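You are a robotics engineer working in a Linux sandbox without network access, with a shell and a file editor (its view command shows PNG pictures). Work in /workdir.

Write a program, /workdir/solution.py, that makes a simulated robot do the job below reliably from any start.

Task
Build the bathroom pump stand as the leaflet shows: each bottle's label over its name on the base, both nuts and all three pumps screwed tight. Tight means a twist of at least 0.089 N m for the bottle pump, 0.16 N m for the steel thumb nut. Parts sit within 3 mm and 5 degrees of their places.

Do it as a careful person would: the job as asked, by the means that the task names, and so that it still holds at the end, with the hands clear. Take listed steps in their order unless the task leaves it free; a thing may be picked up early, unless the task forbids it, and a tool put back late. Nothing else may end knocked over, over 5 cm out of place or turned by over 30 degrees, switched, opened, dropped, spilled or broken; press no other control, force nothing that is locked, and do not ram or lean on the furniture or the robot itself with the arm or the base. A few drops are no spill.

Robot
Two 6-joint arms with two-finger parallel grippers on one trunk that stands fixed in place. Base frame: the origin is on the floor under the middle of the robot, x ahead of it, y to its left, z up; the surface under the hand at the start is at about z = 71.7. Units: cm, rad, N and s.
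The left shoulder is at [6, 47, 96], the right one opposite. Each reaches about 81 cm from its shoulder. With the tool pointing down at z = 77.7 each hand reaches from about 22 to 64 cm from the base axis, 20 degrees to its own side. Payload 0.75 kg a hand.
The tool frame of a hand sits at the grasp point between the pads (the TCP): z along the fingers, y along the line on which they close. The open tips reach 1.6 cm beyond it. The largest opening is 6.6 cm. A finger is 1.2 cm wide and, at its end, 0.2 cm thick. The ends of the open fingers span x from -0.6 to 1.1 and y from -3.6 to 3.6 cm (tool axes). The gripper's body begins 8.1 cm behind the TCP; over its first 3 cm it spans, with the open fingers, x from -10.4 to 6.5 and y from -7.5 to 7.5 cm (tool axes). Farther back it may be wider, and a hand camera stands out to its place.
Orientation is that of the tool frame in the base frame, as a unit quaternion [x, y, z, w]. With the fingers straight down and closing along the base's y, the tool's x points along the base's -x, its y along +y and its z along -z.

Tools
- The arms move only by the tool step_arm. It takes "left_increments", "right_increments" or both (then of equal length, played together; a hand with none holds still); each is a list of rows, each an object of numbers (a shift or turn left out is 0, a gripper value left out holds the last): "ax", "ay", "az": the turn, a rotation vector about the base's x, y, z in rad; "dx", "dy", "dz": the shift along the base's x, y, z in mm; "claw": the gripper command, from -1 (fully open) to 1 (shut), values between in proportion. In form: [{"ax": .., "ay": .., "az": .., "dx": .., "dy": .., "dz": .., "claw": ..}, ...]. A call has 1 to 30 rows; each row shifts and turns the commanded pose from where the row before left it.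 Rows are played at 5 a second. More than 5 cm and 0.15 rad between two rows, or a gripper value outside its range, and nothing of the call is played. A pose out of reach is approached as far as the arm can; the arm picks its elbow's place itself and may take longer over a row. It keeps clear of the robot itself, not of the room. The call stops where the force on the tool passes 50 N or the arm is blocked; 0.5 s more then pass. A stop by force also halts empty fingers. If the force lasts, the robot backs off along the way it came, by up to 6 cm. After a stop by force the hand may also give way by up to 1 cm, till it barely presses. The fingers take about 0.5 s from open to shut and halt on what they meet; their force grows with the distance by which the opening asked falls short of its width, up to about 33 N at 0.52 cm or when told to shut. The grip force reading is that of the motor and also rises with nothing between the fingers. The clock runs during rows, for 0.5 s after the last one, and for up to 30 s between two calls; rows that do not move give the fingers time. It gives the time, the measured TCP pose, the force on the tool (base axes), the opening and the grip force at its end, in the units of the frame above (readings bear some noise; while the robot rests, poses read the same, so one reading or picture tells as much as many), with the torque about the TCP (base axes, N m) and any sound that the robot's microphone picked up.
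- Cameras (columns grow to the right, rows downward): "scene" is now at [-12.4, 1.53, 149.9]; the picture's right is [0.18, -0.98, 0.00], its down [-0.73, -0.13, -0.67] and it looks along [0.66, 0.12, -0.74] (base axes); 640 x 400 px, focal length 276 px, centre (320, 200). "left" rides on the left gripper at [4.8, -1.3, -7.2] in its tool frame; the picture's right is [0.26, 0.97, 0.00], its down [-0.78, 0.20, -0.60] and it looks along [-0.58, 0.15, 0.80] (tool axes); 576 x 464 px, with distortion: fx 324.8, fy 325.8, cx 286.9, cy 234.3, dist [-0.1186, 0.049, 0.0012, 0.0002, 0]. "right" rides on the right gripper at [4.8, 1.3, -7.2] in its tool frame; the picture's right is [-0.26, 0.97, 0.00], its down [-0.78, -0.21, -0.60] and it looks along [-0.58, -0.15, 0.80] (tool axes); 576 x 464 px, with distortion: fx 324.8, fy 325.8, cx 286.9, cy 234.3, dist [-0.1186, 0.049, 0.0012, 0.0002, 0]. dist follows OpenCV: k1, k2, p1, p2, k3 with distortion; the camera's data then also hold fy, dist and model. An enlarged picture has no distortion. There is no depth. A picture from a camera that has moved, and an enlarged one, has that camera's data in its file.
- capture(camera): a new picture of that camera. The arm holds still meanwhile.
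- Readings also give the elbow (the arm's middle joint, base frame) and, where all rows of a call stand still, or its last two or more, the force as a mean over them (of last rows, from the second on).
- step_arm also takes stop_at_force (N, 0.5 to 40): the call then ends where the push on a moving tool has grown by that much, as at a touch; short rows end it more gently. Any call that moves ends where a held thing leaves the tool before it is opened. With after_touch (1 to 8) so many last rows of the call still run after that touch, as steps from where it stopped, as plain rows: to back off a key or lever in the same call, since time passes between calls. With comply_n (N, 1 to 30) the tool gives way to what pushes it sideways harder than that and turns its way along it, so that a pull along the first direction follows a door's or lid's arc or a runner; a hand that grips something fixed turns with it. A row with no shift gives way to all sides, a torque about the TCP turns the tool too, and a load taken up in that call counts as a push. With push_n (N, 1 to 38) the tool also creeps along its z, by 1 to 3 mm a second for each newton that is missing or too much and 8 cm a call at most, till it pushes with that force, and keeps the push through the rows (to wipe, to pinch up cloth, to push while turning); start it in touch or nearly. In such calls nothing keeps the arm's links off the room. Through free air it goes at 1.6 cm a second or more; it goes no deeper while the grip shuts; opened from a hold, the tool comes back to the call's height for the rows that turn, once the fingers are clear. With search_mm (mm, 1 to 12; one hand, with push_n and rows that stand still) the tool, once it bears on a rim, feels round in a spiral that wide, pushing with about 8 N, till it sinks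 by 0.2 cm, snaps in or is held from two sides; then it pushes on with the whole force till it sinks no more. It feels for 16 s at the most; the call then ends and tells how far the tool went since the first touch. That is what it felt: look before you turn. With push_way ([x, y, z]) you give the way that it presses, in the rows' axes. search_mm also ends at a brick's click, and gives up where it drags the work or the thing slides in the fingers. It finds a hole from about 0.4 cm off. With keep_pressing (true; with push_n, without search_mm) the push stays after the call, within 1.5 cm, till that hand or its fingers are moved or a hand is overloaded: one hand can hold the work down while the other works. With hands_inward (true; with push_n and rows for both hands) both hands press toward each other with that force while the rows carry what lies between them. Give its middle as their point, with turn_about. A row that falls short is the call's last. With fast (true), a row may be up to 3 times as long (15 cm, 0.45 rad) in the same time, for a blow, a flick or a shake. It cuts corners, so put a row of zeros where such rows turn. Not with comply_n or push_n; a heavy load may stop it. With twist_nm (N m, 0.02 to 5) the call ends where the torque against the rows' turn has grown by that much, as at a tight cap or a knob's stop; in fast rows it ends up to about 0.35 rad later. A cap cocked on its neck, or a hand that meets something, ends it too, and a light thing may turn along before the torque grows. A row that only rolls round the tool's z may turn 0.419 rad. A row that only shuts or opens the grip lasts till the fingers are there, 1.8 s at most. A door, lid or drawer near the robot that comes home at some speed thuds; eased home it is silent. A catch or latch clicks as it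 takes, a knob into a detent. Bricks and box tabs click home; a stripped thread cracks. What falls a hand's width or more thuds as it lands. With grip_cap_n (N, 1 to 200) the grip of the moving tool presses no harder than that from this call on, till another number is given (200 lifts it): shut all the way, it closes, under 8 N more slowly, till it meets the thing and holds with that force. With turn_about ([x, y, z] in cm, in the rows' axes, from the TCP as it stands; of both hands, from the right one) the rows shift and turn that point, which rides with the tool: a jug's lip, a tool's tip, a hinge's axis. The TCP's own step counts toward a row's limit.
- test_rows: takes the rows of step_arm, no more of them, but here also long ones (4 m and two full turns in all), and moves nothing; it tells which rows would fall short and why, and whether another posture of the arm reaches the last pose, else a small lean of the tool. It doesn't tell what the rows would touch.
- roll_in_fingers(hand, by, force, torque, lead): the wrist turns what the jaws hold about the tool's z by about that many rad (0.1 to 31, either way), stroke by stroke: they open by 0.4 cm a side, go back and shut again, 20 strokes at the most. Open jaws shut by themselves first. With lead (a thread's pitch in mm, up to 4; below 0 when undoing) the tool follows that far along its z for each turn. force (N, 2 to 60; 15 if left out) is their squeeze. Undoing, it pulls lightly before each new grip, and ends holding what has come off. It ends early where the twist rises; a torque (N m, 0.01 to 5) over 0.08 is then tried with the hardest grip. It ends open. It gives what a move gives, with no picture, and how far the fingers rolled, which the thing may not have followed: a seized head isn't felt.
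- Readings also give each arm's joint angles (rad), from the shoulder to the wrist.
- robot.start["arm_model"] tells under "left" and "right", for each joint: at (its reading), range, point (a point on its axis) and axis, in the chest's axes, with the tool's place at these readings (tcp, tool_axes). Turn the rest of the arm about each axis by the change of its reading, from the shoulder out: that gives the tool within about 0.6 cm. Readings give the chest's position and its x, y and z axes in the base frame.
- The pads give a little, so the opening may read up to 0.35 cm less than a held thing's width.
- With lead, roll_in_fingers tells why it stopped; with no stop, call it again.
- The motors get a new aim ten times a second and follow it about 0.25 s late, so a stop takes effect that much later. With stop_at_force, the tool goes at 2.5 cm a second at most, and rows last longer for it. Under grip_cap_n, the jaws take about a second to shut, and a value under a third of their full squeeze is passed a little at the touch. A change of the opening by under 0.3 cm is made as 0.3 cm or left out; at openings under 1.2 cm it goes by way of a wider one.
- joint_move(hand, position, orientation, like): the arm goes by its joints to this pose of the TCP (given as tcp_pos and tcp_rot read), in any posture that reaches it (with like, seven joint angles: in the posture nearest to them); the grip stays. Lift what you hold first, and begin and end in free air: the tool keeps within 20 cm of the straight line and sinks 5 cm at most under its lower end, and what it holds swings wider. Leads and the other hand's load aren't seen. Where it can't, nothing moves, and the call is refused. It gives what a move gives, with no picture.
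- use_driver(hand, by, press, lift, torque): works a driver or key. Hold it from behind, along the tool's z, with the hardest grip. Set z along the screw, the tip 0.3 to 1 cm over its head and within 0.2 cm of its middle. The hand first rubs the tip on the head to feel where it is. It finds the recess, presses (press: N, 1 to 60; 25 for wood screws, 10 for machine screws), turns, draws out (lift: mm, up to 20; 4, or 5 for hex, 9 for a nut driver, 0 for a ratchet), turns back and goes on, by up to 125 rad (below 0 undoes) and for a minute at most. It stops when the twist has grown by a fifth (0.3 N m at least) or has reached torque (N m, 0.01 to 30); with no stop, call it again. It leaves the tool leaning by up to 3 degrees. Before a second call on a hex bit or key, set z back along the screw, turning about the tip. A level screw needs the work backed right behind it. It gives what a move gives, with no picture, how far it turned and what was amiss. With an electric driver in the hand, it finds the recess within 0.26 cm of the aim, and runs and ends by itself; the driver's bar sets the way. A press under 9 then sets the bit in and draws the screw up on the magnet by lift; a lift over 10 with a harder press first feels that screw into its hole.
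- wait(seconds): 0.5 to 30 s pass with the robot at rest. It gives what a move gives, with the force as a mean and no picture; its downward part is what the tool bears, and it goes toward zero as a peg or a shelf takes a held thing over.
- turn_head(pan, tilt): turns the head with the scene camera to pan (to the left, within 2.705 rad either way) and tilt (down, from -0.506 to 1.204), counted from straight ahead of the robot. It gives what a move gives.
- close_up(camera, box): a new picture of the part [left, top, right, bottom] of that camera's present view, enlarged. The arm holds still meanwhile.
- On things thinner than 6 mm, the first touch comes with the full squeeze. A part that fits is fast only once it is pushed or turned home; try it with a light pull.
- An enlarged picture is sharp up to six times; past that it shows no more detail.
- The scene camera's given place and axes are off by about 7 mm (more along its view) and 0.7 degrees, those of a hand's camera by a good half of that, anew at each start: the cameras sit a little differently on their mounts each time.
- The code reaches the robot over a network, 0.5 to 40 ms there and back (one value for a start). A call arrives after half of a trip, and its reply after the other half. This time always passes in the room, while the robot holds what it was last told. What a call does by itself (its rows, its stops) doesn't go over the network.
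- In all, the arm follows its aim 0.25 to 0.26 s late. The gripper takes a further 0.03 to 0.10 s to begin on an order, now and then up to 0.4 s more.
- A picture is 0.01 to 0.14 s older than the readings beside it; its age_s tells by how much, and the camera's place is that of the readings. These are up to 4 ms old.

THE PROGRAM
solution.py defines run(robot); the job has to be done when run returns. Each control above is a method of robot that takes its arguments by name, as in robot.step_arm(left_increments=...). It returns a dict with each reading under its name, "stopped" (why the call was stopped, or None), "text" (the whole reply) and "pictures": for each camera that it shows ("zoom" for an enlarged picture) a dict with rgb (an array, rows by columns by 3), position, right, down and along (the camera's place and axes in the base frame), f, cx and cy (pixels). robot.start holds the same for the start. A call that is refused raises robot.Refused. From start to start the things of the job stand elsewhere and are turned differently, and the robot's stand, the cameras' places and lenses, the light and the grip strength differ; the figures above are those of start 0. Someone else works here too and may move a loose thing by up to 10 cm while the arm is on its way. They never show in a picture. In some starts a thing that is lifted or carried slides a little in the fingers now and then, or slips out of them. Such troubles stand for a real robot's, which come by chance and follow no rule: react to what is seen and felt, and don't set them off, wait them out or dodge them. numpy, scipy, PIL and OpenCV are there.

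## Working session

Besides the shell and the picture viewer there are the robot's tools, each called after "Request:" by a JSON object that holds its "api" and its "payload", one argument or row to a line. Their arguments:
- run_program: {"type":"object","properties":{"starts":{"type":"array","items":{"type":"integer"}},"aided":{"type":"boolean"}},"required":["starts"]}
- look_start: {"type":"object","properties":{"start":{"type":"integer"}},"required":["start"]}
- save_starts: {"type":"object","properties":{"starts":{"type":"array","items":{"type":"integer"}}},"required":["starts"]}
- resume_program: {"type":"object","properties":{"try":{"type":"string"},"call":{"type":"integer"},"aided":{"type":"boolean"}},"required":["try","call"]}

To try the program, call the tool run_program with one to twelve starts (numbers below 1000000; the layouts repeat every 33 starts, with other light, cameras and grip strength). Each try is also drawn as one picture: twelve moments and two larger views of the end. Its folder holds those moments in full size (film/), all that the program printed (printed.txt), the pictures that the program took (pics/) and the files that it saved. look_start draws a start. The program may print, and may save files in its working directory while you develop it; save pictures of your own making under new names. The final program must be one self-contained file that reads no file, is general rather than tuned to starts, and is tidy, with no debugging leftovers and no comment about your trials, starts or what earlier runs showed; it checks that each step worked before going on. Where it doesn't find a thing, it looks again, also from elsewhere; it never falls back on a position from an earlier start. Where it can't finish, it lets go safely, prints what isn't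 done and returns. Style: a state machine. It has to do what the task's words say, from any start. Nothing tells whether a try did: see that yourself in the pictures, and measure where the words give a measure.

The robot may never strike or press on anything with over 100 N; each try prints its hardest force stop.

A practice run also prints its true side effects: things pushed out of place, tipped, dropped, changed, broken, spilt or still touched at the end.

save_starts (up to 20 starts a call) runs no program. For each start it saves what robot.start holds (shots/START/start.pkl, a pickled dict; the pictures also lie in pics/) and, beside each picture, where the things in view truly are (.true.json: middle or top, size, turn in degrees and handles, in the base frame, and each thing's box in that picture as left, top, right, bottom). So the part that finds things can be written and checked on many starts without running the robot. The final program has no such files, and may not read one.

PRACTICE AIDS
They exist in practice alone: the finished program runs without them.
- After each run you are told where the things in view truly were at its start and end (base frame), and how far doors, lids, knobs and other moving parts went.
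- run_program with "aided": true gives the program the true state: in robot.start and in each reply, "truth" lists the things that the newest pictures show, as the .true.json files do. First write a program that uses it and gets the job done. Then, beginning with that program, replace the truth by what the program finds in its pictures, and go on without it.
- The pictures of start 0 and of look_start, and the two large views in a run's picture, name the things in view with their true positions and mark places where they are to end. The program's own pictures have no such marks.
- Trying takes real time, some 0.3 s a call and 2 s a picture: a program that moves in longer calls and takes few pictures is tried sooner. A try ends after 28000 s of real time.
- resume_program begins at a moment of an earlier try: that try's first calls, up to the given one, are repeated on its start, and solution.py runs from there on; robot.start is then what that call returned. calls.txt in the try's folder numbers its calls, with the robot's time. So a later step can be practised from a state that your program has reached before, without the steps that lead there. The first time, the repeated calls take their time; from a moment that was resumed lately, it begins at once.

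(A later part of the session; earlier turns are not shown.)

```bash
cd /workdir && cat src/i_job.py
```

```text
# ---------------------------------------------------------------------------------------------
# The job, as a state machine
# ---------------------------------------------------------------------------------------------

State = enum.Enum("State", "START CALIBRATE REVIEW CHOOSE EXPLORE EXAMINE SHOVE GRASP CARRY SEAT SET_DOWN "
                           "RELEASE GRIP LIFT TURN RECOVER PUT_BACK INSPECT GIVE_UP FINISH END")

# A narrow place on a part's way into the stand: the z of the part's end that has to enter it, and
# the heights over the slot at which the part is aimed, to which it is led, and below which it is in.
Gate = collections.namedtuple("Gate", "end above into within")
GATES = {"bottle": [Gate(0, 2.3, 0.5, 1.05), Gate(0, 1.0, -0.3, 0.45)],
         "plate": [Gate(0, 2.75, 1.5, 2.0), Gate(0, 2.0, 0.8, 1.3), Gate(0, 1.0, -0.3, 0.45)],
         "nut": [Gate(0, 1.2, -0.1, 0.5)],
         "pump": [Gate(TUBE_END, 10.9, 9.3, 9.85), Gate(TUBE_END, 9.2, 7.6, 8.2), Gate(-2.2, 3.3, 1.7, 2.3),
                  Gate(0, 1.2, -0.3, 0.45)]}
LEEWAYS = {"bottle": np.array([0.02, 0.02, 0.2, 0.03, 0.03, 0.012]),
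           "plate": np.array([0.02, 0.02, 0.2, 0.02, 0.02, 0.004]),
           "nut": np.array([0.02, 0.02, 0.15, 0.03, 0.03, 0.04]),
           "pump": np.array([0.03, 0.03, 0.2, 0.015, 0.015, 0.02]),
           "holder": np.array([0.1, 0.1, 0.15, 0.012, 0.012, 0.03])}

# A thread: the z of its seat, its pitch, the turn that it takes at least, the twist that counts as
# tight and the one that is aimed at; the height, width, force and directions of the grip.
Thread = collections.namedtuple("Thread", "seat pitch run tight aim height width force closings")
THREADS = {"nut": Thread(NUT_SEAT, 0.1, 34.0, 0.16, 0.26, 2.05, 2 * NUT_RADIUS, 200, np.arange(24) * PI / 12),
           "pump": Thread(PUMP_SEAT, 0.4, 10.5, 0.089, 0.18, 2.35, 2 * COLLAR_RADIUS, 21, (-PI / 2, PI / 2))}
POST_GRIP = THREADS["nut"]._replace(height=-0.7, width=1.18)
# A pump is tight after two full turns and this much more.
SPOUT_LEAD = 0.03


def anywhere(_):
    return True


def first(results):
    return next(filter(None, results), None)


class Job:
    """Each state is a method that does one step, checks it, and gives the next state."""

    def __init__(self, robot):
        self.rig = Rig(robot)
        self.world = World(self.rig.arms[0].shoulder[2])
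        self.planner = Planner(self.rig.arms, self.world)
        self.driver = Driver(self.rig, self.planner)
        self.eyes = Eyes(self.rig, self.world, self.driver)
        self.thing = self.pick = self.place = self.aside = self.stand_at_grip = None
        self.span, self.offset = (0, 0), EYE
        self.tries = collections.Counter()
        self.calibrated = self.given_up = False

    def run(self, state=State.START):
        while state is not State.END:
            self.tries[state] += 1
            try:
                state = getattr(self, state.name.lower())()
            except (Mishap, self.rig.robot.Refused) as trouble:
                print(f"{state.name.lower()}: {trouble}")
                state = State.RECOVER

    def start(self):
        """Takes the arms out of the scene camera's sight."""
        for arm in self.rig.arms:
            self.driver.park(arm)
        self.eyes.turn_head(0.95 if self.tries[State.START] % 2 else 1.05)
        return State.CALIBRATE if self.tries[State.START] < 5 else State.GIVE_UP

    def calibrate(self):
        world = self.world
        self.eyes.first_survey()
        for _ in range(4):
            if world.base.pose is None:
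                self.eyes.explore(world.base)
        self.calibrated = world.base.pose is not None and self.eyes.calibrate()
        return State.REVIEW if self.calibrated else State.START

    def review(self):
        self.eyes.review()
        return State.CHOOSE

    def choose(self):
        """Picks what to do next, keeping to the leaflet's order."""
        world = self.world
        step = next(([t for t in step if not t.done] for step in world.steps if not all(t.done for t in step)), [])
        if self.given_up or not step:
            step = [world.holder] if world.holder_away else []
        if not step:
            return State.FINISH if self.given_up else State.INSPECT
        lost = [t for t in [world.base] + step + [world.holder] + world.parts if t.pose is None]
        curious = lost and self.tries[State.EXPLORE] < (20 if world.holder in lost else 8)
        if world.base in lost or curious and lost[0] not in world.nuts + world.pumps:
            return self._seek(lost[0])
        if self.tries[State.CHOOSE] > 250:
            return State.GIVE_UP
        self.thing = next((t for t in step if t.slot is not None), None)
        if self.thing:
            return State.GRIP
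        strangers = [t for t in world.loose + [world.holder] if t.solid and not t.examined]
        if strangers and not self.given_up:
            hands = [arm.tool[:3, 3] for arm in self.rig.arms]
            self.thing = min(strangers, key=lambda t: norm(hands - t.pose[:3, 3], axis=1).min())
            return State.EXAMINE
        if curious:
            return self._seek(lost[self.tries[State.EXPLORE] % len(lost)])
        if not world.mounted and world.deck_gap < 1.3 and self.tries[State.SHOVE] < 2:
            return State.SHOVE
        if step[0] in world.bottles:
            state = self._sort_bottles(step) or self._make_room()
            if state:
                return state
        known = sorted((t for t in step if t.solid), key=lambda t: norm(t.pose[:3, 3] - world.base.pose[:3, 3]))
        for bold in (False, True):
            state = first(self._fetch(thing, bold=bold) for thing in known) or self._clear_for(known, bold)
            if state:
                return state
        if len(known) < len(step):
            return self._seek(lost[0])
        self.tries[State.CHOOSE, known[0]] += 1
        if self.tries[State.CHOOSE, known[0]] > 2:
            return State.GIVE_UP
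        for arm in self.rig.arms:
            self.driver.park(arm)
        self.eyes.refute(known[0])
        return State.REVIEW

    def _seek(self, thing):
        self.thing = thing
        return State.EXPLORE if self.tries[State.EXPLORE] < 45 else State.GIVE_UP

    def _sort_bottles(self, bottles):
        """Tells the loose bottles apart by their colours, once all are found."""
        for bottle in bottles:
            if bottle.pose is None:
                return self._seek(bottle)
        for bottle, found in zip(bottles, sorted((dict(vars(b)) for b in bottles), key=lambda b: b["warmth"])):
            vars(bottle).update(found, name=bottle.name)
        return None

    def _make_room(self):
        """Takes away the small parts that the growing stand would put out of reach."""
        world = self.world
        for thing in world.nuts + world.pumps:
            if thing.solid and thing.solid.gap(world.base.solid, 14) < 14 and not self._stays_in_reach(thing, thing.pose):
                state = self._fetch(thing, functools.partial(self._stays_in_reach, thing)) or self._clear_for([thing])
                if state:
                    return state
        return None

    def _stays_in_reach(self, thing, where):
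        others = [t for t in self.world.loose + [self.world.holder] if t is not thing]
        with self.world.supposing([(thing, where)], others, finished=thing in self.world.nuts + self.world.pumps):
            return self.planner.can_take(thing)

    def _fetch(self, thing, aside=None, bold=False):
        """Plans to bring a thing to its slot, or to a place that aside accepts; gives the state to go on with."""
        if thing.moves > 7:
            return None
        if not thing.front_known:
            aside = aside or (lambda where: where[2, 2] > 0.9)
        route = self.planner.route(thing, aside=aside, bold=bold)
        if route:
            self.thing, self.aside, (self.pick, self.place) = thing, aside, route
        return route and State.GRASP

    def _clear_for(self, things, bold=False, depth=2):
        """Plans to move something that keeps the hands from one of these things."""
        def frees(thing, blocker, others, where):
            with self.world.supposing([(blocker, where)], others):
                free = self.planner.can_take(thing)
            return free and self._stays_in_reach(blocker, where)

        stuck = []
        for thing in things:
            blockers = self.planner.blockers(thing)
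            for blocker in blockers:
                others = [t for t in blockers if t is not blocker]
                state = self._fetch(blocker, functools.partial(frees, thing, blocker, others), bold)
                if state:
                    return state
            stuck += [t for t in blockers if t not in stuck + things]
        return self._clear_for(stuck, bold, depth - 1) if stuck and depth else None

    def explore(self):
        """Seeks a lost thing: by turns with the arms out of the scene camera's sight, and with a hand."""
        if self.tries[State.EXPLORE] % 9 == 0:
            self.eyes.refuted.clear()
            return State.RECOVER
        self.eyes.explore(self.thing)
        return State.CHOOSE

    def examine(self):
        thing, world = self.thing, self.world
        self.eyes.examine(thing)
        if thing.pose is None:
            raise Mishap(f"the {thing.kind.name} isn't where it was thought")
        slot = world.slot_at(thing, thing.pose) if thing in world.parts else None
        if slot is not None:
            world.mount(thing, slot)
        return State.CHOOSE

    def shove(self):
        """Draws the empty base lengthwise, by its farther post, away from the robot's deck."""
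        world, post = self.world, Thing("nut")
        side = np.copysign(1, world.base.pose[0, 0])
        world.mount(post, shift(side * POST_X, 0, NUT_SEAT))
        found = self.planner.stroke(post, POST_GRIP, [0], 0)
        if not found:
            return State.CHOOSE
        (arm, grasp, _, _, opening, way, *_), along = found[0], side * world.base.pose[:3, 0]
        pull = along * min((2.3 - world.deck_gap) / max(along[0], 0.1), 6)
        self.driver.get_clear(arm)
        arm.set_opening(opening)
        self.driver.travel(arm, arm.solve(pose(way[-1]) @ post.pose @ grasp.tool))
        self.eyes.see_stand(arm, post.pose)
        self.driver.reach(arm, world.base.pose @ post.slot @ grasp.tool, way)
        for other in [t for t in world.loose + [world.holder] if t.solid and t.solid.gap(world.base.solid, 7) < 7]:
            other.examined = False
        arm.set_opening(0, grip_cap_n=200)
        start = arm.tool
        arm.follow(arm.line(start, pose(pull) @ start, 0.3), free=False)
        world.move(world.base, pose(arm.tool[:3, 3] - start[:3, 3]) @ world.base.pose)
        arm.relax()
        arm.set_opening(opening)
        self.driver.park(arm)
        world.base.lose()
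        return State.REVIEW

    def grasp(self):
        thing, (arm, grasp, _, _, opening, empty_way, loaded_way, _) = self.thing, self.pick
        self.driver.get_clear(arm)
        arm.set_opening(opening)
        self.driver.travel(arm, arm.solve(pose(empty_way[-1]) @ thing.pose @ grasp.tool))
        if not self.eyes.adjust(thing, [self.eyes.hand(arm, thing.solid.points)], (0.25, 0.25, 0.06, 0.015, 0.015, 0.03)):
            self.tries[State.GRASP, thing] += 1
            if self.tries[State.GRASP, thing] % 3:
                thing.doubt()
                raise Mishap(f"the {thing.name} isn't where it was")
        if thing is self.world.holder and self.world.holder_home is None:
            self.world.holder_home = thing.pose
        thing.moves += 1
        for other in [t for t in self.world.loose if t.solid.gap(thing.solid, 1.5) < 1.5]:
            other.examined = False
        self.driver.reach(arm, thing.pose @ grasp.tool, empty_way)
        self._take_hold()
        self.driver.pass_through(arm, arm.tool, loaded_way)
        return State.CARRY

    def _take_hold(self):
        thing, arm, grasp = self.thing, self.pick.arm, self.pick.grasp
        held = grasp._replace(tool=inv(thing.pose) @ arm.tool)
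        arm.set_opening(0, grip_cap_n=200)
        if not -0.45 < arm.opening - grasp.width < 0.25 or arm.opening < 0.08:
            arm.set_opening(self.pick.opening)
            raise Mishap(f"the fingers didn't close on the {thing.name}")
        arm.load = Load(thing, held, self.world.body(thing), thing.pose)

    def _replan(self, arm):
        """Looks at the load, and plans its place anew if it sits otherwise than planned; tells if it did."""
        self.eyes.see_load(arm)
        if self.place and norm(difference(arm.load.grasp.tool, self.place.grasp.tool) * (1, 1, 1, 5, 5, 5)) < 0.6:
            return False
        route = (self.planner.route(self.thing, arm, self.aside, bold=True)
                 or self.planner.route(self.thing, arm, anywhere, bold=True))
        if not route:
            raise Mishap(f"there is no place for the {self.thing.name}")
        self.place = route[1]
        return True

    def carry(self):
        arm = self.pick.arm
        self._replan(arm)
        where, way = self.place.where, self.place.loaded_way
        for grasp in (arm.load.grasp, self.place.grasp):
            q = arm.solve(pose(way[-1]) @ where @ grasp.tool)
            if q is not None:
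                break
        self.driver.travel(arm, q)
        if self._replan(arm):
            return State.CARRY
        return State.SET_DOWN if self.place.slot is None or self.thing is self.world.holder else State.SEAT

    def set_down(self):
        arm, where, leeway = self.place.arm, self.place.where, LEEWAYS["holder"]
        held = inv(arm.load.grasp.tool)
        self.driver.pass_through(arm, where @ inv(held), self.place.loaded_way[:1])
        arm.steer(held, shift(z=0.5) @ where, leeway, 0.4, 3)
        if arm.press(held, shift(z=-0.1) @ where, leeway)[2, 3] > where[2, 3] + 0.6:
            raise Mishap(f"the {self.thing.name} doesn't reach the table")
        return State.RELEASE

    def seat(self):
        """Leads the part through one narrow place after another; where it hangs, lifts it and aims anew."""
        arm, gates, misses, aimed = self.place.arm, GATES[self.thing.kind.name], 0, False
        self.offset = EYE
        self.eyes.see_stand(arm, self.place.where)
        self.driver.pass_through(arm, self._slot() @ arm.load.grasp.tool, self.place.loaded_way[:1])
        while self._height() > gates[-1].within:
            gate = next(gate for gate in gates if self._height() > gate.within)
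            if not aimed:
                self._aim(gate)
            aimed = self._lower(gate.end, gate.into) < gate.within or (misses % 3 == 2 and self._feel_in() < gate.within)
            if not aimed:
                misses += 1
                self._lower(gate.end, gate.above + 0.6)
                arm.take_stock()
                if misses > (3 if self._is_in_bottle(arm) else 11):
                    raise Mishap(f"the {self.thing.name} doesn't go in")
                self.offset = pose(put(turn_z(2.4 * misses), (0.12 * (misses > 2), 0, 0)))
        if self._height() > 0.2 and self.thing not in self.world.pumps:
            self._lower(0, gates[-1].into)
        return State.RELEASE

    def _slot(self):
        return self.world.base.pose @ self.offset @ self.place.slot

    def _height(self):
        """How high the part in the hand is over its slot."""
        arm = self.place.arm
        return (arm.tool @ inv(arm.load.grasp.tool))[2, 3] - self._slot()[2, 3]

    def _aim(self, gate):
        arm, aim = self.place.arm, shift(z=gate.end + gate.above)
        self.eyes.see_load(arm)
        self.eyes.see_stand(arm, self._slot() @ aim)
        arm.steer(inv(arm.load.grasp.tool) @ shift(z=gate.end), self._slot() @ aim, LEEWAYS[self.thing.kind.name], 0.08, 5)

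    def _lower(self, end, height):
        arm, leeway = self.place.arm, LEEWAYS[self.thing.kind.name]
        arm.press(inv(arm.load.grasp.tool) @ shift(z=end), self._slot() @ shift(z=end + height), leeway)
        return self._height()

    def _feel_in(self):
        """Lets the hand feel round for the opening under a light push."""
        arm = self.place.arm
        self.rig.call("step_arm", **{arm.side + "_increments": [{"dx": 0.0}] * 2}, push_n=5, search_mm=3,
                      push_way=[0, 0, -1])
        arm.forget_command(-UP)
        return self._height()

    def release(self):
        """Lets go, draws back, and sees whether the thing stays where it was put."""
        thing, world, arm = self.thing, self.world, self.place.arm
        mounts = self.place.slot is not None and thing is not world.holder
        world.move(thing, world.base.pose @ self.place.slot if mounts else self.place.where)
        if mounts and thing in world.pumps:
            thing.set_pose(pose(thing.pose[:3, 3], levelled(arm.tool @ inv(arm.load.grasp.tool))[:3, :3]))
        for other in [thing] + (world.riders() if thing is world.holder else []):
            other.doubt()
        arm.load, thing.twisted = None, 0.0
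        arm.relax()
        arm.set_opening(self.place.opening)
        self.driver.pass_through(arm, arm.tool, self.place.empty_way)
        if not (mounts and self._still_mounted(arm)):
            return State.EXAMINE
        return State.REVIEW if thing.done else State.GRIP

    def _still_mounted(self, arm):
        """Looks at the part on the stand and notes how it sits; tells whether it is in its place."""
        seen = self.eyes.see_mounted(arm, self.thing)
        slot = None if seen is None else self.world.slot_at(self.thing, seen)
        if slot is None:
            self.thing.doubt()
            return False
        self.world.mount(self.thing, slot)
        self.thing.set_pose(pose(seen[:3, 3], self.thing.pose[:3, :3]))
        return True

    def _turns_to_front(self):
        """The turns that would aim the spout of a pump that has to be set on anew; else nothing."""
        thing = self.thing
        turn = wrap(heading(thing.slot[:3, 0]) - SPOUT_LEAD)
        free = self.tries[State.LIFT, thing] < 5 and not (thing.twisted or thing.caught)
        amiss = free and abs(turn) > 0.04 + 0.006 * self.tries[thing]
        return [turn, turn - 2 * PI * np.sign(turn)] if thing in self.world.pumps and (amiss or is_perched(thing.slot)) else []

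    def grip(self):
        """Brings the open fingers down round a nut or a pump's collar."""
        thing, turns = self.thing, self._turns_to_front()
        found = self.planner.stroke(thing, THREADS[thing.kind.name], turns or [2 * PI], 1.6 if turns else 0)
        self.tries[thing] += 1
        if not found or self.tries[thing] > 40:
            thing.caught = True
            return State.GRIP if turns and self.tries[thing] < 40 else State.GIVE_UP
        self.place, self.span = found
        arm, grasp, way = self.place.arm, self.place.grasp, self.place.empty_way
        self.driver.get_clear(arm)
        if abs(arm.opening - self.place.opening) > 0.3:
            arm.set_opening(self.place.opening)
        self.driver.travel(arm, arm.solve(pose(way[-1]) @ thing.pose @ grasp.tool))
        if not self._still_mounted(arm):
            raise Mishap(f"the {thing.name} isn't on its thread")
        if norm(difference(self.place.slot, thing.slot)[3:]) > 0.2 or bool(turns) != bool(self._turns_to_front()):
            return State.GRIP
        if not turns and (arm.idle_torque is None or not thing.twisted):
            arm.feel_idling()
        self.place = self.place._replace(where=pose(thing.pose[:3, 3], self.place.where[:3, :3]))
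        self.stand_at_grip = self.eyes.stand_seen
        self.driver.reach(arm, self.place.where @ grasp.tool, way)
        return State.LIFT if turns else State.TURN

    def lift(self):
        """Lifts a pump's collar off its neck and turns it so that the spout will end at the front."""
        thing, world, arm, turns = self.thing, self.world, self.place.arm, np.array(self._turns_to_front())
        angles, seen = np.clip(turns, *self.span), inv(world.base.pose) @ thing.pose
        angle = angles[(np.abs(turns - angles) + 0.1 * np.abs(turns)).argmin()]
        neck = np.array([min(world.pockets, key=lambda pocket: abs(pocket - thing.slot[0, 3])), 0.0])
        neck += -0.1 * unit(thing.slot[:2, 2]) if is_perched(thing.slot) else 0.6 * (seen[:2, 3] - neck)
        slot = shift(*neck, PUMP_SEAT + PUMP_TRAVEL) @ turn_z(heading(thing.slot[:3, 0]))
        self.tries[State.LIFT, thing] += 1
        self.pick = self.place = self.place._replace(slot=slot)
        self._take_hold()
        thing.doubt()
        self.offset, thing.caught = EYE, True
        held, eased = inv(arm.load.grasp.tool), 0.0
        while self._lower(0, 1.7) < 0.9 and eased < 0.3:
            arm.twist(held, -0.12)
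            eased += 0.12
            self.place = self.place._replace(slot=slot @ turn_z(eased))
        self.eyes.see_stand(arm, self._slot())
        if self._height() < 0.9 or not eased and norm(difference(self.eyes.stand_seen, self.stand_at_grip)) > 0.4:
            self._lower(0, 0)
            return State.RELEASE
        thing.caught = False
        arm.take_stock()
        arm.twist(held, angle + eased)
        self.place = self.place._replace(slot=slot @ turn_z(-angle), where=self._slot() @ turn_z(-angle))
        return State.SEAT

    def turn(self):
        """One stroke: grips, turns clockwise as far as the wrist goes or till it is tight, and lets go."""
        thing, thread, arm = self.thing, THREADS[self.thing.kind.name], self.place.arm
        held, leeway, forth = inv(self.place.grasp.tool), LEEWAYS["nut"], self.span[1]
        arm.set_opening(0, grip_cap_n=200 if thing.twisted > 1.6 * thread.run else thread.force)
        if abs(arm.opening - thread.width) > 0.35:
            thing.doubt()
            raise Mishap(f"the fingers didn't close on the {thing.name}")
        depth = (0.2 if thing.twisted < thread.run / 2 else 0.05) + thread.pitch * forth / (2 * PI)
        arm.press(held, shift(z=-depth) @ arm.tool @ held, leeway)
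        angle, stopped = self._screw(held, forth)
        sunk = min(thing.slot[2, 3] - thread.seat, thread.pitch * angle / (2 * PI))
        self.world.mount(thing, shift(z=-sunk) @ thing.slot @ turn_z(-angle))
        arm.relax()
        arm.set_opening(self.place.opening)
        goes_on = thing in self.world.nuts and not stopped and thing.twisted < 1.4 * thread.run
        if goes_on and self.eyes.stand_stays(self.stand_at_grip):
            arm.twist(held, -angle)
            arm.take_stock()
            self.place = self.place._replace(where=shift(z=-sunk) @ self.place.where)
            arm.steer(held @ shift(z=1), self.place.where @ shift(z=1), leeway, 0.1, 3)
            return State.TURN
        self.driver.withdraw(arm)
        if not self._still_mounted(arm):
            raise Mishap(f"the {thing.name} has left its thread")
        thing.tight = thing.tight and thing.slot[2, 3] - thread.seat < (0.45 if thing.twisted > thread.run else 0.3)
        if thing.twisted > 3 * thread.run and not thing.tight:
            return State.GIVE_UP
        return State.REVIEW if thing.tight else State.GRIP

    def _screw(self, held, room):
        """Turns in ever smaller steps as the seat comes near; gives the turn, and whether the part has stopped."""
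        thing, thread, arm = self.thing, THREADS[self.thing.kind.name], self.place.arm
        twists, angle = [0.0] * 6, 0.0
        while room - angle > 0.05:
            step = min(room - angle, 0.07 if twists[-1] > 0.08 else np.clip(thread.run - thing.twisted, 0.2, 1.2))
            twists.append(arm.twist(held, step) - arm.idle_torque)
            angle, thing.twisted = angle + step, thing.twisted + step
            reached = min(twists[-2:]) > thread.aim or twists[-1] > thread.aim + 0.06
            if reached or min(twists[-6:]) > 0.1 or arm.opening < thread.width - 0.35:
                self.tries[State.TURN, thing] += 1
                margin = 0.05 / self.tries[State.TURN, thing]
                thing.tight = reached or np.mean(sorted(twists)[-3:]) > thread.tight + margin
                return angle, True
        return angle, False

    def recover(self):
        """After a mishap: tries again with what is held, or puts it down; takes empty hands out of the way."""
        for arm in self.rig.arms:
            if arm.holds and self._is_in_bottle(arm):
                return State.RELEASE
            if arm.holds:
                self.tries[self.thing, self.thing.moves] += 1
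                tries = self.tries[self.thing, self.thing.moves]
                if tries < 3:
                    self.driver.get_clear(arm)
                    self.world.move(self.thing, arm.tool @ inv(arm.load.grasp.tool))
                    self.eyes.review()
                    self.place, self.aside = None, self.aside or (anywhere if tries > 1 else None)
                    if self.world.base.solid and (tries == 1 or self.thing is not self.world.plate):
                        return State.CARRY
                if tries < 6:
                    return State.PUT_BACK
            if arm.load:
                arm.load = None
                self.thing.lose()
            if arm.opening < FULL_OPENING - 0.3 and self.rig.reply[arm.side + "_grip_force"] > 5:
                arm.set_opening(arm.opening + 1.2)
        if self.tries[State.RECOVER] > 60:
            return State.FINISH
        for arm in self.rig.arms:
            self.driver.park(arm)
        return State.REVIEW if self.calibrated else State.START

    def _is_in_bottle(self, arm):
        aimed = self.thing in self.world.pumps and self.place and self.place.slot is not None and self.world.base.solid
        return aimed and self.world.on_stand(arm.tool @ inv(arm.load.grasp.tool)) and self._height() < 2.3

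    def put_back(self):
        """Takes the hand back to where it gripped, and as far down as its load allows."""
        arm, way = self.pick.arm, self.pick.loaded_way
        where = self.pick.where @ self.pick.grasp.tool @ inv(arm.load.grasp.tool)
        sag = arm.load.body.at(self.pick.where).low[2] - arm.load.body.at(where).low[2]
        self.place = self.pick._replace(where=shift(z=max(sag, 0)) @ where, slot=None)
        tool = self.place.where @ arm.load.grasp.tool
        self.driver.travel(arm, arm.solve(pose(way[-1]) @ tool))
        self.driver.pass_through(arm, tool, [way[0], 0.1 * UP])
        return State.RELEASE

    def inspect(self):
        """With the hands clear, sees whether every part is still in its place."""
        for arm in self.rig.arms:
            self.driver.park(arm)
        self.eyes.review()
        for thing in self.eyes.misplaced() if self.world.base.solid else []:
            self.tries[State.INSPECT, thing] += 1
            if self.tries[State.INSPECT, thing] < 2:
                thing.doubt()
        finished = all(t.done for t in self.world.parts) and not self.world.holder_away
        return State.FINISH if finished else State.CHOOSE

    def give_up(self):
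        if self.given_up or not self.calibrated:
            return State.FINISH
        self.given_up = True
        return State.CHOOSE

    def finish(self):
        for arm in self.rig.arms:
            with contextlib.suppress(Mishap, self.rig.robot.Refused):
                self.driver.park(arm)
        undone = [f"the {t.name} isn't {'in place' if t.slot is None else 'tight'}" for t in self.world.parts if not t.done]
        if self.world.holder_away:
            undone.append("the holder isn't back in its place")
        print("Not done: " + "; ".join(undone) if undone else "The pump stand is built.")
        return State.END


def run(robot):
    Job(robot).run()
```

```bash
cd /workdir && cat src/f_world.py; cat dev/f_4.py
```

```text
# ---------------------------------------------------------------------------------------------
# What is known about the things on the table
# ---------------------------------------------------------------------------------------------

ZONE = ((19, -64), (82, 70))
SEAT, NUT_SEAT, NUT_TRAVEL, PUMP_SEAT, PUMP_TRAVEL = 0.8, POST_TOP + PLATE_THICKNESS, 0.62, 12.85, 0.8
FINISHED_STAND = Solid.around([box_corners((-12.8, -3.35, 0), (12.8, 3.35, POCKET_FLOOR)),
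                               box_corners((-12.8, -2.6, 0), (12.8, 2.6, 14)),
                               box_corners((-7.8, -3, 14), (7.8, 1.5, PUMP_SEAT + PUMP_TOP))], 1.0)
UPRIGHT, LOOSE = (0.6, 0.6, 0.2, 0.01, 0.01, 0.1), (0.6, 0.6, 0.6, 0.15, 0.15, 0.15)


def pump_lying(height, lean=0.0):
    return shift(z=height) @ turn_y(PI / 2 + lean) @ shift(z=-0.8) @ turn_z(PI)


def nut_on_rim(lean=0.0):
    return shift(z=NUT_RADIUS + 0.4 * lean) @ turn_y(PI / 2 + lean) @ shift(z=-0.9)


def is_perched(slot):
    """Tells whether a pump at this pose on the base hangs on the rim of its bottle's neck."""
    return slot[2, 2] > 0.95 and slot[2, 3] + 3 * norm(slot[:2, 2]) > PUMP_SEAT + PUMP_TRAVEL + 0.6


class Kind:
    """A sort of thing: how it looks and how it may rest on the table.

    rests holds groups of resting poses, the likeliest first, in which its patterns are sought. A fit
    counts from the given quality on, and the thing is looked at from the given distance.
    """

    def __init__(self, name, shape, quality, distance, *rests, sketch=None, patterns=None):
        self.name, self.shape, self.sketch, self.patterns = name, shape, sketch or shape, patterns or [shape]
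        self.quality, self.distance, self.rests = quality, distance, rests

    def spread(self, where):
        """How far a pose found by the search may be off."""
        tilted = self.name != "holder" and abs(where[2, 2]) < 0.998
        return LOOSE if self.name == "pump" or tilted else UPRIGHT


EYE, NUT_FLIPPED = np.eye(4), shift(z=NUT_TOP) @ turn_x(PI)
NUT_FALLEN = [NUT_FLIPPED] + turned(nut_on_rim(), 2 * PI, 0.22) + turned(shift(z=0.56) @ turn_y(0.84), 2 * PI, 0.3)
KINDS = {kind.name: kind for kind in (
    Kind("leaflet", LEAFLET, 0.68, 45, turned(turn_z(-2.7), 2.3, 0.025)),
    Kind("holder", HOLDER, 0.62, 40,
         turned(EYE, PI, 0.06) + turned(shift(z=11.25) @ turn_y(PI / 2) @ shift(z=-5.35), 2 * PI, 0.1),
         turned(shift(z=4.47) @ turn_x(1.76), 2 * PI, 0.06) + turned(shift(z=10.7) @ turn_x(PI), PI, 0.06)),
    Kind("base", BASE, 0.6, 36, turned(EYE, PI, 0.045)),
    Kind("plate", PLATE, 0.7, 34, turned(shift(z=REST_HEIGHT), PI, 0.045), turned(EYE, PI, 0.045),
         [rest for tilt in (turn_y(0.07), turn_x(0.35)) for rest in turned(shift(z=0.85) @ tilt, 2 * PI, 0.05)]),
    Kind("bottle", BOTTLE, 0.62, 28, turned(EYE, PI / 2, 0.17),
         [rest for height, lean in ((2.3, 0), (3.8, 0.3), (3.8, -0.2))
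          for rest in turned(shift(z=height) @ turn_y(PI / 2 + lean) @ shift(z=-6), 2 * PI, 0.09)],
         patterns=[bottle_shape(creases=True)]),
    Kind("nut", NUT, 0.74, 21, [EYE], [shift(z=0.6)], NUT_FALLEN),
    Kind("pump", PUMP, 0.58, 27, [rest for height in (1.42, 2.05) for rest in turned(pump_lying(height), 2 * PI, 0.05)],
         [rest for height, lean in ((2.8, 0), (1.5, 0.15), (1.9, -0.15), (2.9, 0.17), (2.6, -0.2))
          for rest in turned(pump_lying(height, lean), 2 * PI, 0.06)],
         sketch=pump_shape(sketch=True), patterns=[pump_shape(sketch=True, tube_tone=tone) for tone in (1, -1)]))}

# How a part may sit, from its slot, if it has got stuck on its way in.
ASKEW = {"bottle": [shift(z=rise) @ turn @ turn_x(lean) @ turn.T for turn in turned(EYE, 2 * PI, PI / 8)
                    for rise, lean in ((0.1, 0.06), (0.2, 0.11), (1.5, 0.1), (1.3, 0.2))] + [shift(z=1.6)],
         "plate": [shift(z=rise) @ turn_y(lean) for rise, lean in ((1.7, 0), (2.2, 0), (0.9, 0.075), (0.9, -0.075))]}


class Thing:
    """A thing on the table. Its pose is None while it is lost; slot is its pose on the base."""

    def __init__(self, kind, name=None):
        self.kind, self.name = KINDS[kind], name or kind
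        self.last_pose, self.unexplored, self.warmth, self.moves = None, 1.0, 0.0, 0
        self.twisted, self.caught = 0.0, False
        self.lose()

    def lose(self):
        self.pose, self.solid = None, None
        self.doubt()

    def doubt(self):
        """Keeps no more of what is known about the thing than roughly where it is."""
        self.slot, self.examined, self.tight = None, False, False
        self.front_known = self.kind.name != "bottle"

    def set_pose(self, where):
        self.pose, self.last_pose, self.solid = where, where, self.kind.shape.solid.at(where)

    @property
    def shape(self):
        return LABELLED_BOTTLE if self.kind.name == "bottle" and self.front_known else self.kind.shape

    @property
    def done(self):
        return self.slot is not None and (self.tight or self.kind.name in ("bottle", "plate"))


class World:
    def __init__(self, shoulder_height):
        self.table, self.deck, self.rest = 72.0, DECK.at(shift(z=shoulder_height)), None
        self.leaflet, self.holder, self.base, self.plate = (Thing(n) for n in ("leaflet", "holder", "base", "plate"))
        self.bottles = [Thing("bottle", name + " bottle") for name in ("body wash", "conditioner", "shampoo")]
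        self.nuts, self.pumps = [Thing("nut") for _ in range(2)], [Thing("pump") for _ in range(3)]
        self.steps = [self.bottles, [self.plate], self.nuts, self.pumps]
        self.parts = sum(self.steps, [])
        self.things = [self.leaflet, self.holder, self.base] + self.parts
        self.pockets, self.holder_home = [POCKET_PITCH, 0, -POCKET_PITCH], None
        xs, ys = (np.arange(low + 2, high, 2.0) for low, high in zip(*ZONE))
        self.grid, self.grid_shape = np.array(list(itertools.product(xs, ys, [0.0]))), (len(xs), len(ys))
        self.unseen, self.bare = np.ones(len(self.grid)), np.zeros(len(self.grid), bool)

    def shrunk(self, marks):
        """Marks on the grid as a table, without those at the rim of a marked area."""
        return cv2.erode(marks.reshape(self.grid_shape).astype(np.uint8), np.ones((3, 3)))

    def solids(self, *left_out):
        left_out += tuple(self.riders()) if self.holder in left_out else ()
        things = [t.solid for t in self.things if t.solid and t not in left_out]
        return things + [self.deck] + ([self.rest] if self.rest else [])

    @property
    def mounted(self):
        return [t for t in self.parts if t.slot is not None]

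    @property
    def loose(self):
        return [t for t in self.parts if t.slot is None and t.solid]

    @property
    def holder_away(self):
        if self.holder_home is None or self.holder.pose is None:
            return self.holder_home is not None
        return norm(difference(self.holder.pose, self.holder_home) * (1, 1, 1, 10, 10, 10)) > 2.5

    @property
    def deck_gap(self):
        """The room between the robot's deck and the plate's place on the stand."""
        return PLATE.solid.at(self.base.pose).low[0] - self.deck.high[0]

    def riders(self):
        """The small parts that lie in the holder and go where it goes."""
        small = [t for t in self.nuts + self.pumps if t.solid and self.holder.solid]
        return [t for t in small
                if (np.abs(put(inv(self.holder.pose) @ t.pose, (0, 0, 0.8)) - 5 * UP) < (10.5, 4.6, 4.2)).all()]

    def body(self, thing):
        """The solid that moves with a thing, in its own frame."""
        if thing is not self.holder:
            return thing.kind.shape.solid
        pieces = [put(inv(thing.pose) @ t.pose, piece) for t in self.riders() for piece in t.kind.shape.pieces]
        return Solid.around(HOLDER.pieces + pieces, HOLDER.step)

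    def move(self, thing, where):
        """Moves a thing together with what is on it."""
        for rider in self.riders() if thing is self.holder else []:
            rider.set_pose(where @ inv(thing.pose) @ rider.pose)
        for part in self.mounted if thing is self.base else []:
            part.set_pose(where @ part.slot)
        thing.set_pose(where)

    def mount(self, thing, slot):
        thing.slot, thing.examined = slot, True
        thing.set_pose(self.base.pose @ slot)

    @contextlib.contextmanager
    def supposing(self, moved=(), gone=(), finished=False):
        """Within this, some things are moved or gone, and the stand may be as good as finished."""
        saved = [dict(vars(t)) for t in self.things]
        for thing, where in moved:
            self.move(thing, where)
        for thing in gone:
            thing.solid = None
        if finished:
            self.base.solid = FINISHED_STAND.at(self.base.pose)
        try:
            yield
        finally:
            for thing, state in zip(self.things, saved):
                vars(thing).update(state)

    def stand(self):
        """The shape of the base with the bottles and the plate that are on it, and those things."""
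        members = [t for t in self.mounted if t.kind.name in ("bottle", "plate")]
        return Shape.joined([(BASE, EYE)] + [(t.kind.shape, t.slot) for t in members]), members + [self.base]

    def slots(self, thing):
        """The poses, in the base's frame, in which this thing may be let go, with a cost for each."""
        if thing is self.holder:
            return [inv(self.base.pose) @ (thing.pose if self.holder_home is None else self.holder_home)], [0]
        if thing in self.bottles:
            return [shift(self.pockets[self.bottles.index(thing)], 0, SEAT)], [0]
        if thing is self.plate:
            return [shift(z=POST_TOP) @ turn_z(yaw) for yaw in (0, PI)], [0, 0]
        if thing in self.nuts:
            places, z = (-POST_X, POST_X), NUT_SEAT + NUT_TRAVEL
        else:
            places, z = self.pockets, PUMP_SEAT + PUMP_TRAVEL
        taken = [t.slot[0, 3] for t in self.mounted if t.kind is thing.kind and t is not thing]
        slots = [shift(x, 0, z) @ turn for x in places if all(abs(x - other) > 1 for other in taken)
                 for turn in turned(EYE, 2 * PI, PI / 12)]
        return slots, [0.08 * abs(slot[0, 3]) + 0.3 * (slot[0, 0] < 0.99) for slot in slots]

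    def slot_at(self, thing, where):
        """The slot in which a thing seen at this pose sits, or None."""
        local, lean = inv(self.base.last_pose) @ where, 0.05 if thing in self.bottles else 0.09
        off = 0.5 if thing in self.pumps else 0.35
        for slot in self.slots(thing)[0]:
            if thing in self.pumps and is_perched(local) and norm(local[:2, 3] - slot[:2, 3]) < 1:
                return local
            if thing in self.nuts + self.pumps:
                height = np.clip(local[2, 3], NUT_SEAT if thing in self.nuts else PUMP_SEAT, slot[2, 3])
                slot = shift(slot[0, 3], 0, height) @ turn_z(heading(local[:3, 0]))
            if (np.abs(difference(local, slot)) < (off, off, off, lean, lean, 0.08)).all():
                return slot
        return None

    def on_stand(self, where):
        """Tells whether a thing at this pose stands in the base or sits on it."""
        x, y, z = put(inv(self.base.last_pose), where[:3, 3])
        return abs(x) < POST_X + 1 and abs(y) < 1 and z > 0.3 and where[2, 2] > 0.95

    def spots(self, thing, origin):
        """The poses on bare table in which a thing that lay at origin may be put down, with a cost for each."""
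        def same_side_up(lying, step):
            return max((lying @ turn for turn in turned(EYE, 2 * PI, step)), key=lambda m: m[2, :3] @ origin[2, :3])

        rests = [same_side_up(pump_lying(COLLAR_RADIUS) @ shift(z=2), PI / 12) if thing in self.pumps else EYE]
        if thing in self.bottles and origin[2, 2] < 0.7:
            rests.append(same_side_up(shift(z=BOTTLE_HALF) @ turn_y(PI / 2) @ shift(z=-7), PI / 2))
        if thing in self.nuts and origin[2, 2] < -0.5:
            rests += [nut_on_rim(0.17) @ turn for turn in turned(EYE, 2 * PI, PI / 6)]
        if thing is self.holder:
            rests = [pose((0, 0, origin[2, 3] - HOLDER.solid.at(origin).low[2]), origin[:3, :3])]
        turns = [turn for rest in rests for turn in turned(rest, 2 * PI, PI / 2 if thing in self.nuts else PI / 6)]
        body, others = self.body(thing), self.solids(thing)
        outlines = [body.at(turn).points[::len(body.points) // 50] for turn in turns]
        vacated = thing.solid.distance(self.grid + UP * (self.table + 0.3)) < 2.5
        bare = self.shrunk(self.bare | vacated)
        poses, costs = [], []
        for x, y in itertools.product(np.arange(25, 62, 4), np.arange(-60, 58, 4)):
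            for turn, outline in zip(turns, outlines):
                points = outline + (x, y, self.table)
                cells = np.round((points - self.grid[0])[:, :2] / 2).astype(int)
                if (cells >= 0).all() and (cells < bare.shape).all() and bare[tuple(cells.T)].all():
                    low, high = points.min(0) - 6, points.max(0) + 6
                    gap = min([6] + [o.distance(points).min() for o in others if (high > o.low).all() and (low < o.high).all()])
                    if gap > 2:
                        poses.append(shift(x, y, self.table) @ turn)
                        costs.append(0.3 * (6 - gap) + 0.015 * norm(poses[-1][:3, 3] - self.base.pose[:3, 3]))
        return poses, costs
# candidate statistics on cached scene and hand views -> /tmp/cand_N.pkl
exec(open('/workdir/dev/f_3.py').read())
HV={d[0]:d for d in pickle.load(open('/workdir/dev/hands.pkl','rb'))}
def handviews(r,kinds=('EXPLORE','EXAMINE')):
    for n,state,f,p,cam,fr,tool,op in HV[r][2]:
        if state in kinds: yield n,View(dict(p,rgb=cv2.imread(f)[...,::-1].copy()),cam,[fingers_solid(round(op,1)).at(tool)])
def zone_of(v,W,h=20):
    d=v.camera[:3,:3]@np.r_[(v.size/2-v.centre)/v.f,1];m=v.eye+d*(W.table+1-v.eye[2])/d[2];return (m[:2]-h,m[:2]+h)
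def pumpfeat(v,M,others):
    across=unit(np.cross(M[:3,2],v.eye-M[:3,3]))
    def dk(L):
        P=np.array([put(M,(0,0,z))+a*across for z,a in L]);x=v.look_up(P+1.0*unit(v.eye-P),others,v.dark);return np.mean(x) if len(x) else np.nan,len(x)/len(P)
    return dk([(z,a) for z in (.35,.8,1.25) for a in (-1.15,-.6,0,.6,1.15)])+dk([(z,a) for z in (3.65,4.0) for a in (-.65,0,.65)])+dk([(z,0) for z in (-1.5,-2,-4,-6,-8)])
def nutfeat(v,M,others):
    top=v.look_up(put(M,np.vstack([disc_corners(0,0,NUT_TOP,r,12) for r in (.6,.9)])),others);hole=v.look_up(put(M,disc_corners(0,0,NUT_TOP,.1,4)),others)
    if len(top)<4: return (np.nan,)*5
    L=np.log(top.sum(1)+30);m=np.median(L);out=v.look_up(put(M,disc_corners(0,0,NUT_TOP,1.5,12)),others)
    return np.mean(abs(L-m)<.12),(np.log(hole.sum(1)+30).mean()-m if len(hole) else np.nan),m-np.log(3*np.percentile(v.smooth[::4,::4].mean(2),50)+30),np.median(np.ptp(top,axis=1)/(top.max(1)+10)),np.mean(abs(np.log(out.sum(1)+30)-m)>.12) if len(out) else np.nan
if sys.argv[0].endswith('f_4.py'):
  R=[];SK=pump_shape(sketch=True);SK.table[SK.table[:,10]>0,10]=0
  for r,job,v0,T in cases(sys.argv[2:]):
    W=job.world;others=W.solids()
    for n,v in [(0,v0)]+list(handviews(r))[::1]:
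        zone=ZONE if n==0 else zone_of(v,W,14);ch=Chart(v,zone,W.table,others)
        for k,sh,ft in (('nut',NUT,nutfeat),('pump',SK,pumpfeat)):
            K=KINDS[k]
            for rank,(sc,g) in enumerate(candidates(sh,K.rests[0],[ch],10 if n==0 else 3)):
                f=Fit(sh,g,[v],K.spread(g),.5,others)
                if f.quality>.25: f=refitted(f,sh,[v],K.spread(g),others)
                shown=f.count/max(1,len(sh.outline(f.pose,v.camera)[0]))
                if f.quality>.4 and shown>.3:
                    d=min(norm(put(f.pose,_TN[k][1]) -x) for x in T[k]);cl=any(sh.solid.at(f.pose).clashes(o) for o in others)
                    R.append((r,n,k,rank,sc,f.quality,shown,d,cl,ft(v,f.pose,others),f.pose))
                FITS.clear()
  pickle.dump(R,open(f'/tmp/cand_{sys.argv[1]}.pkl','wb'))
```

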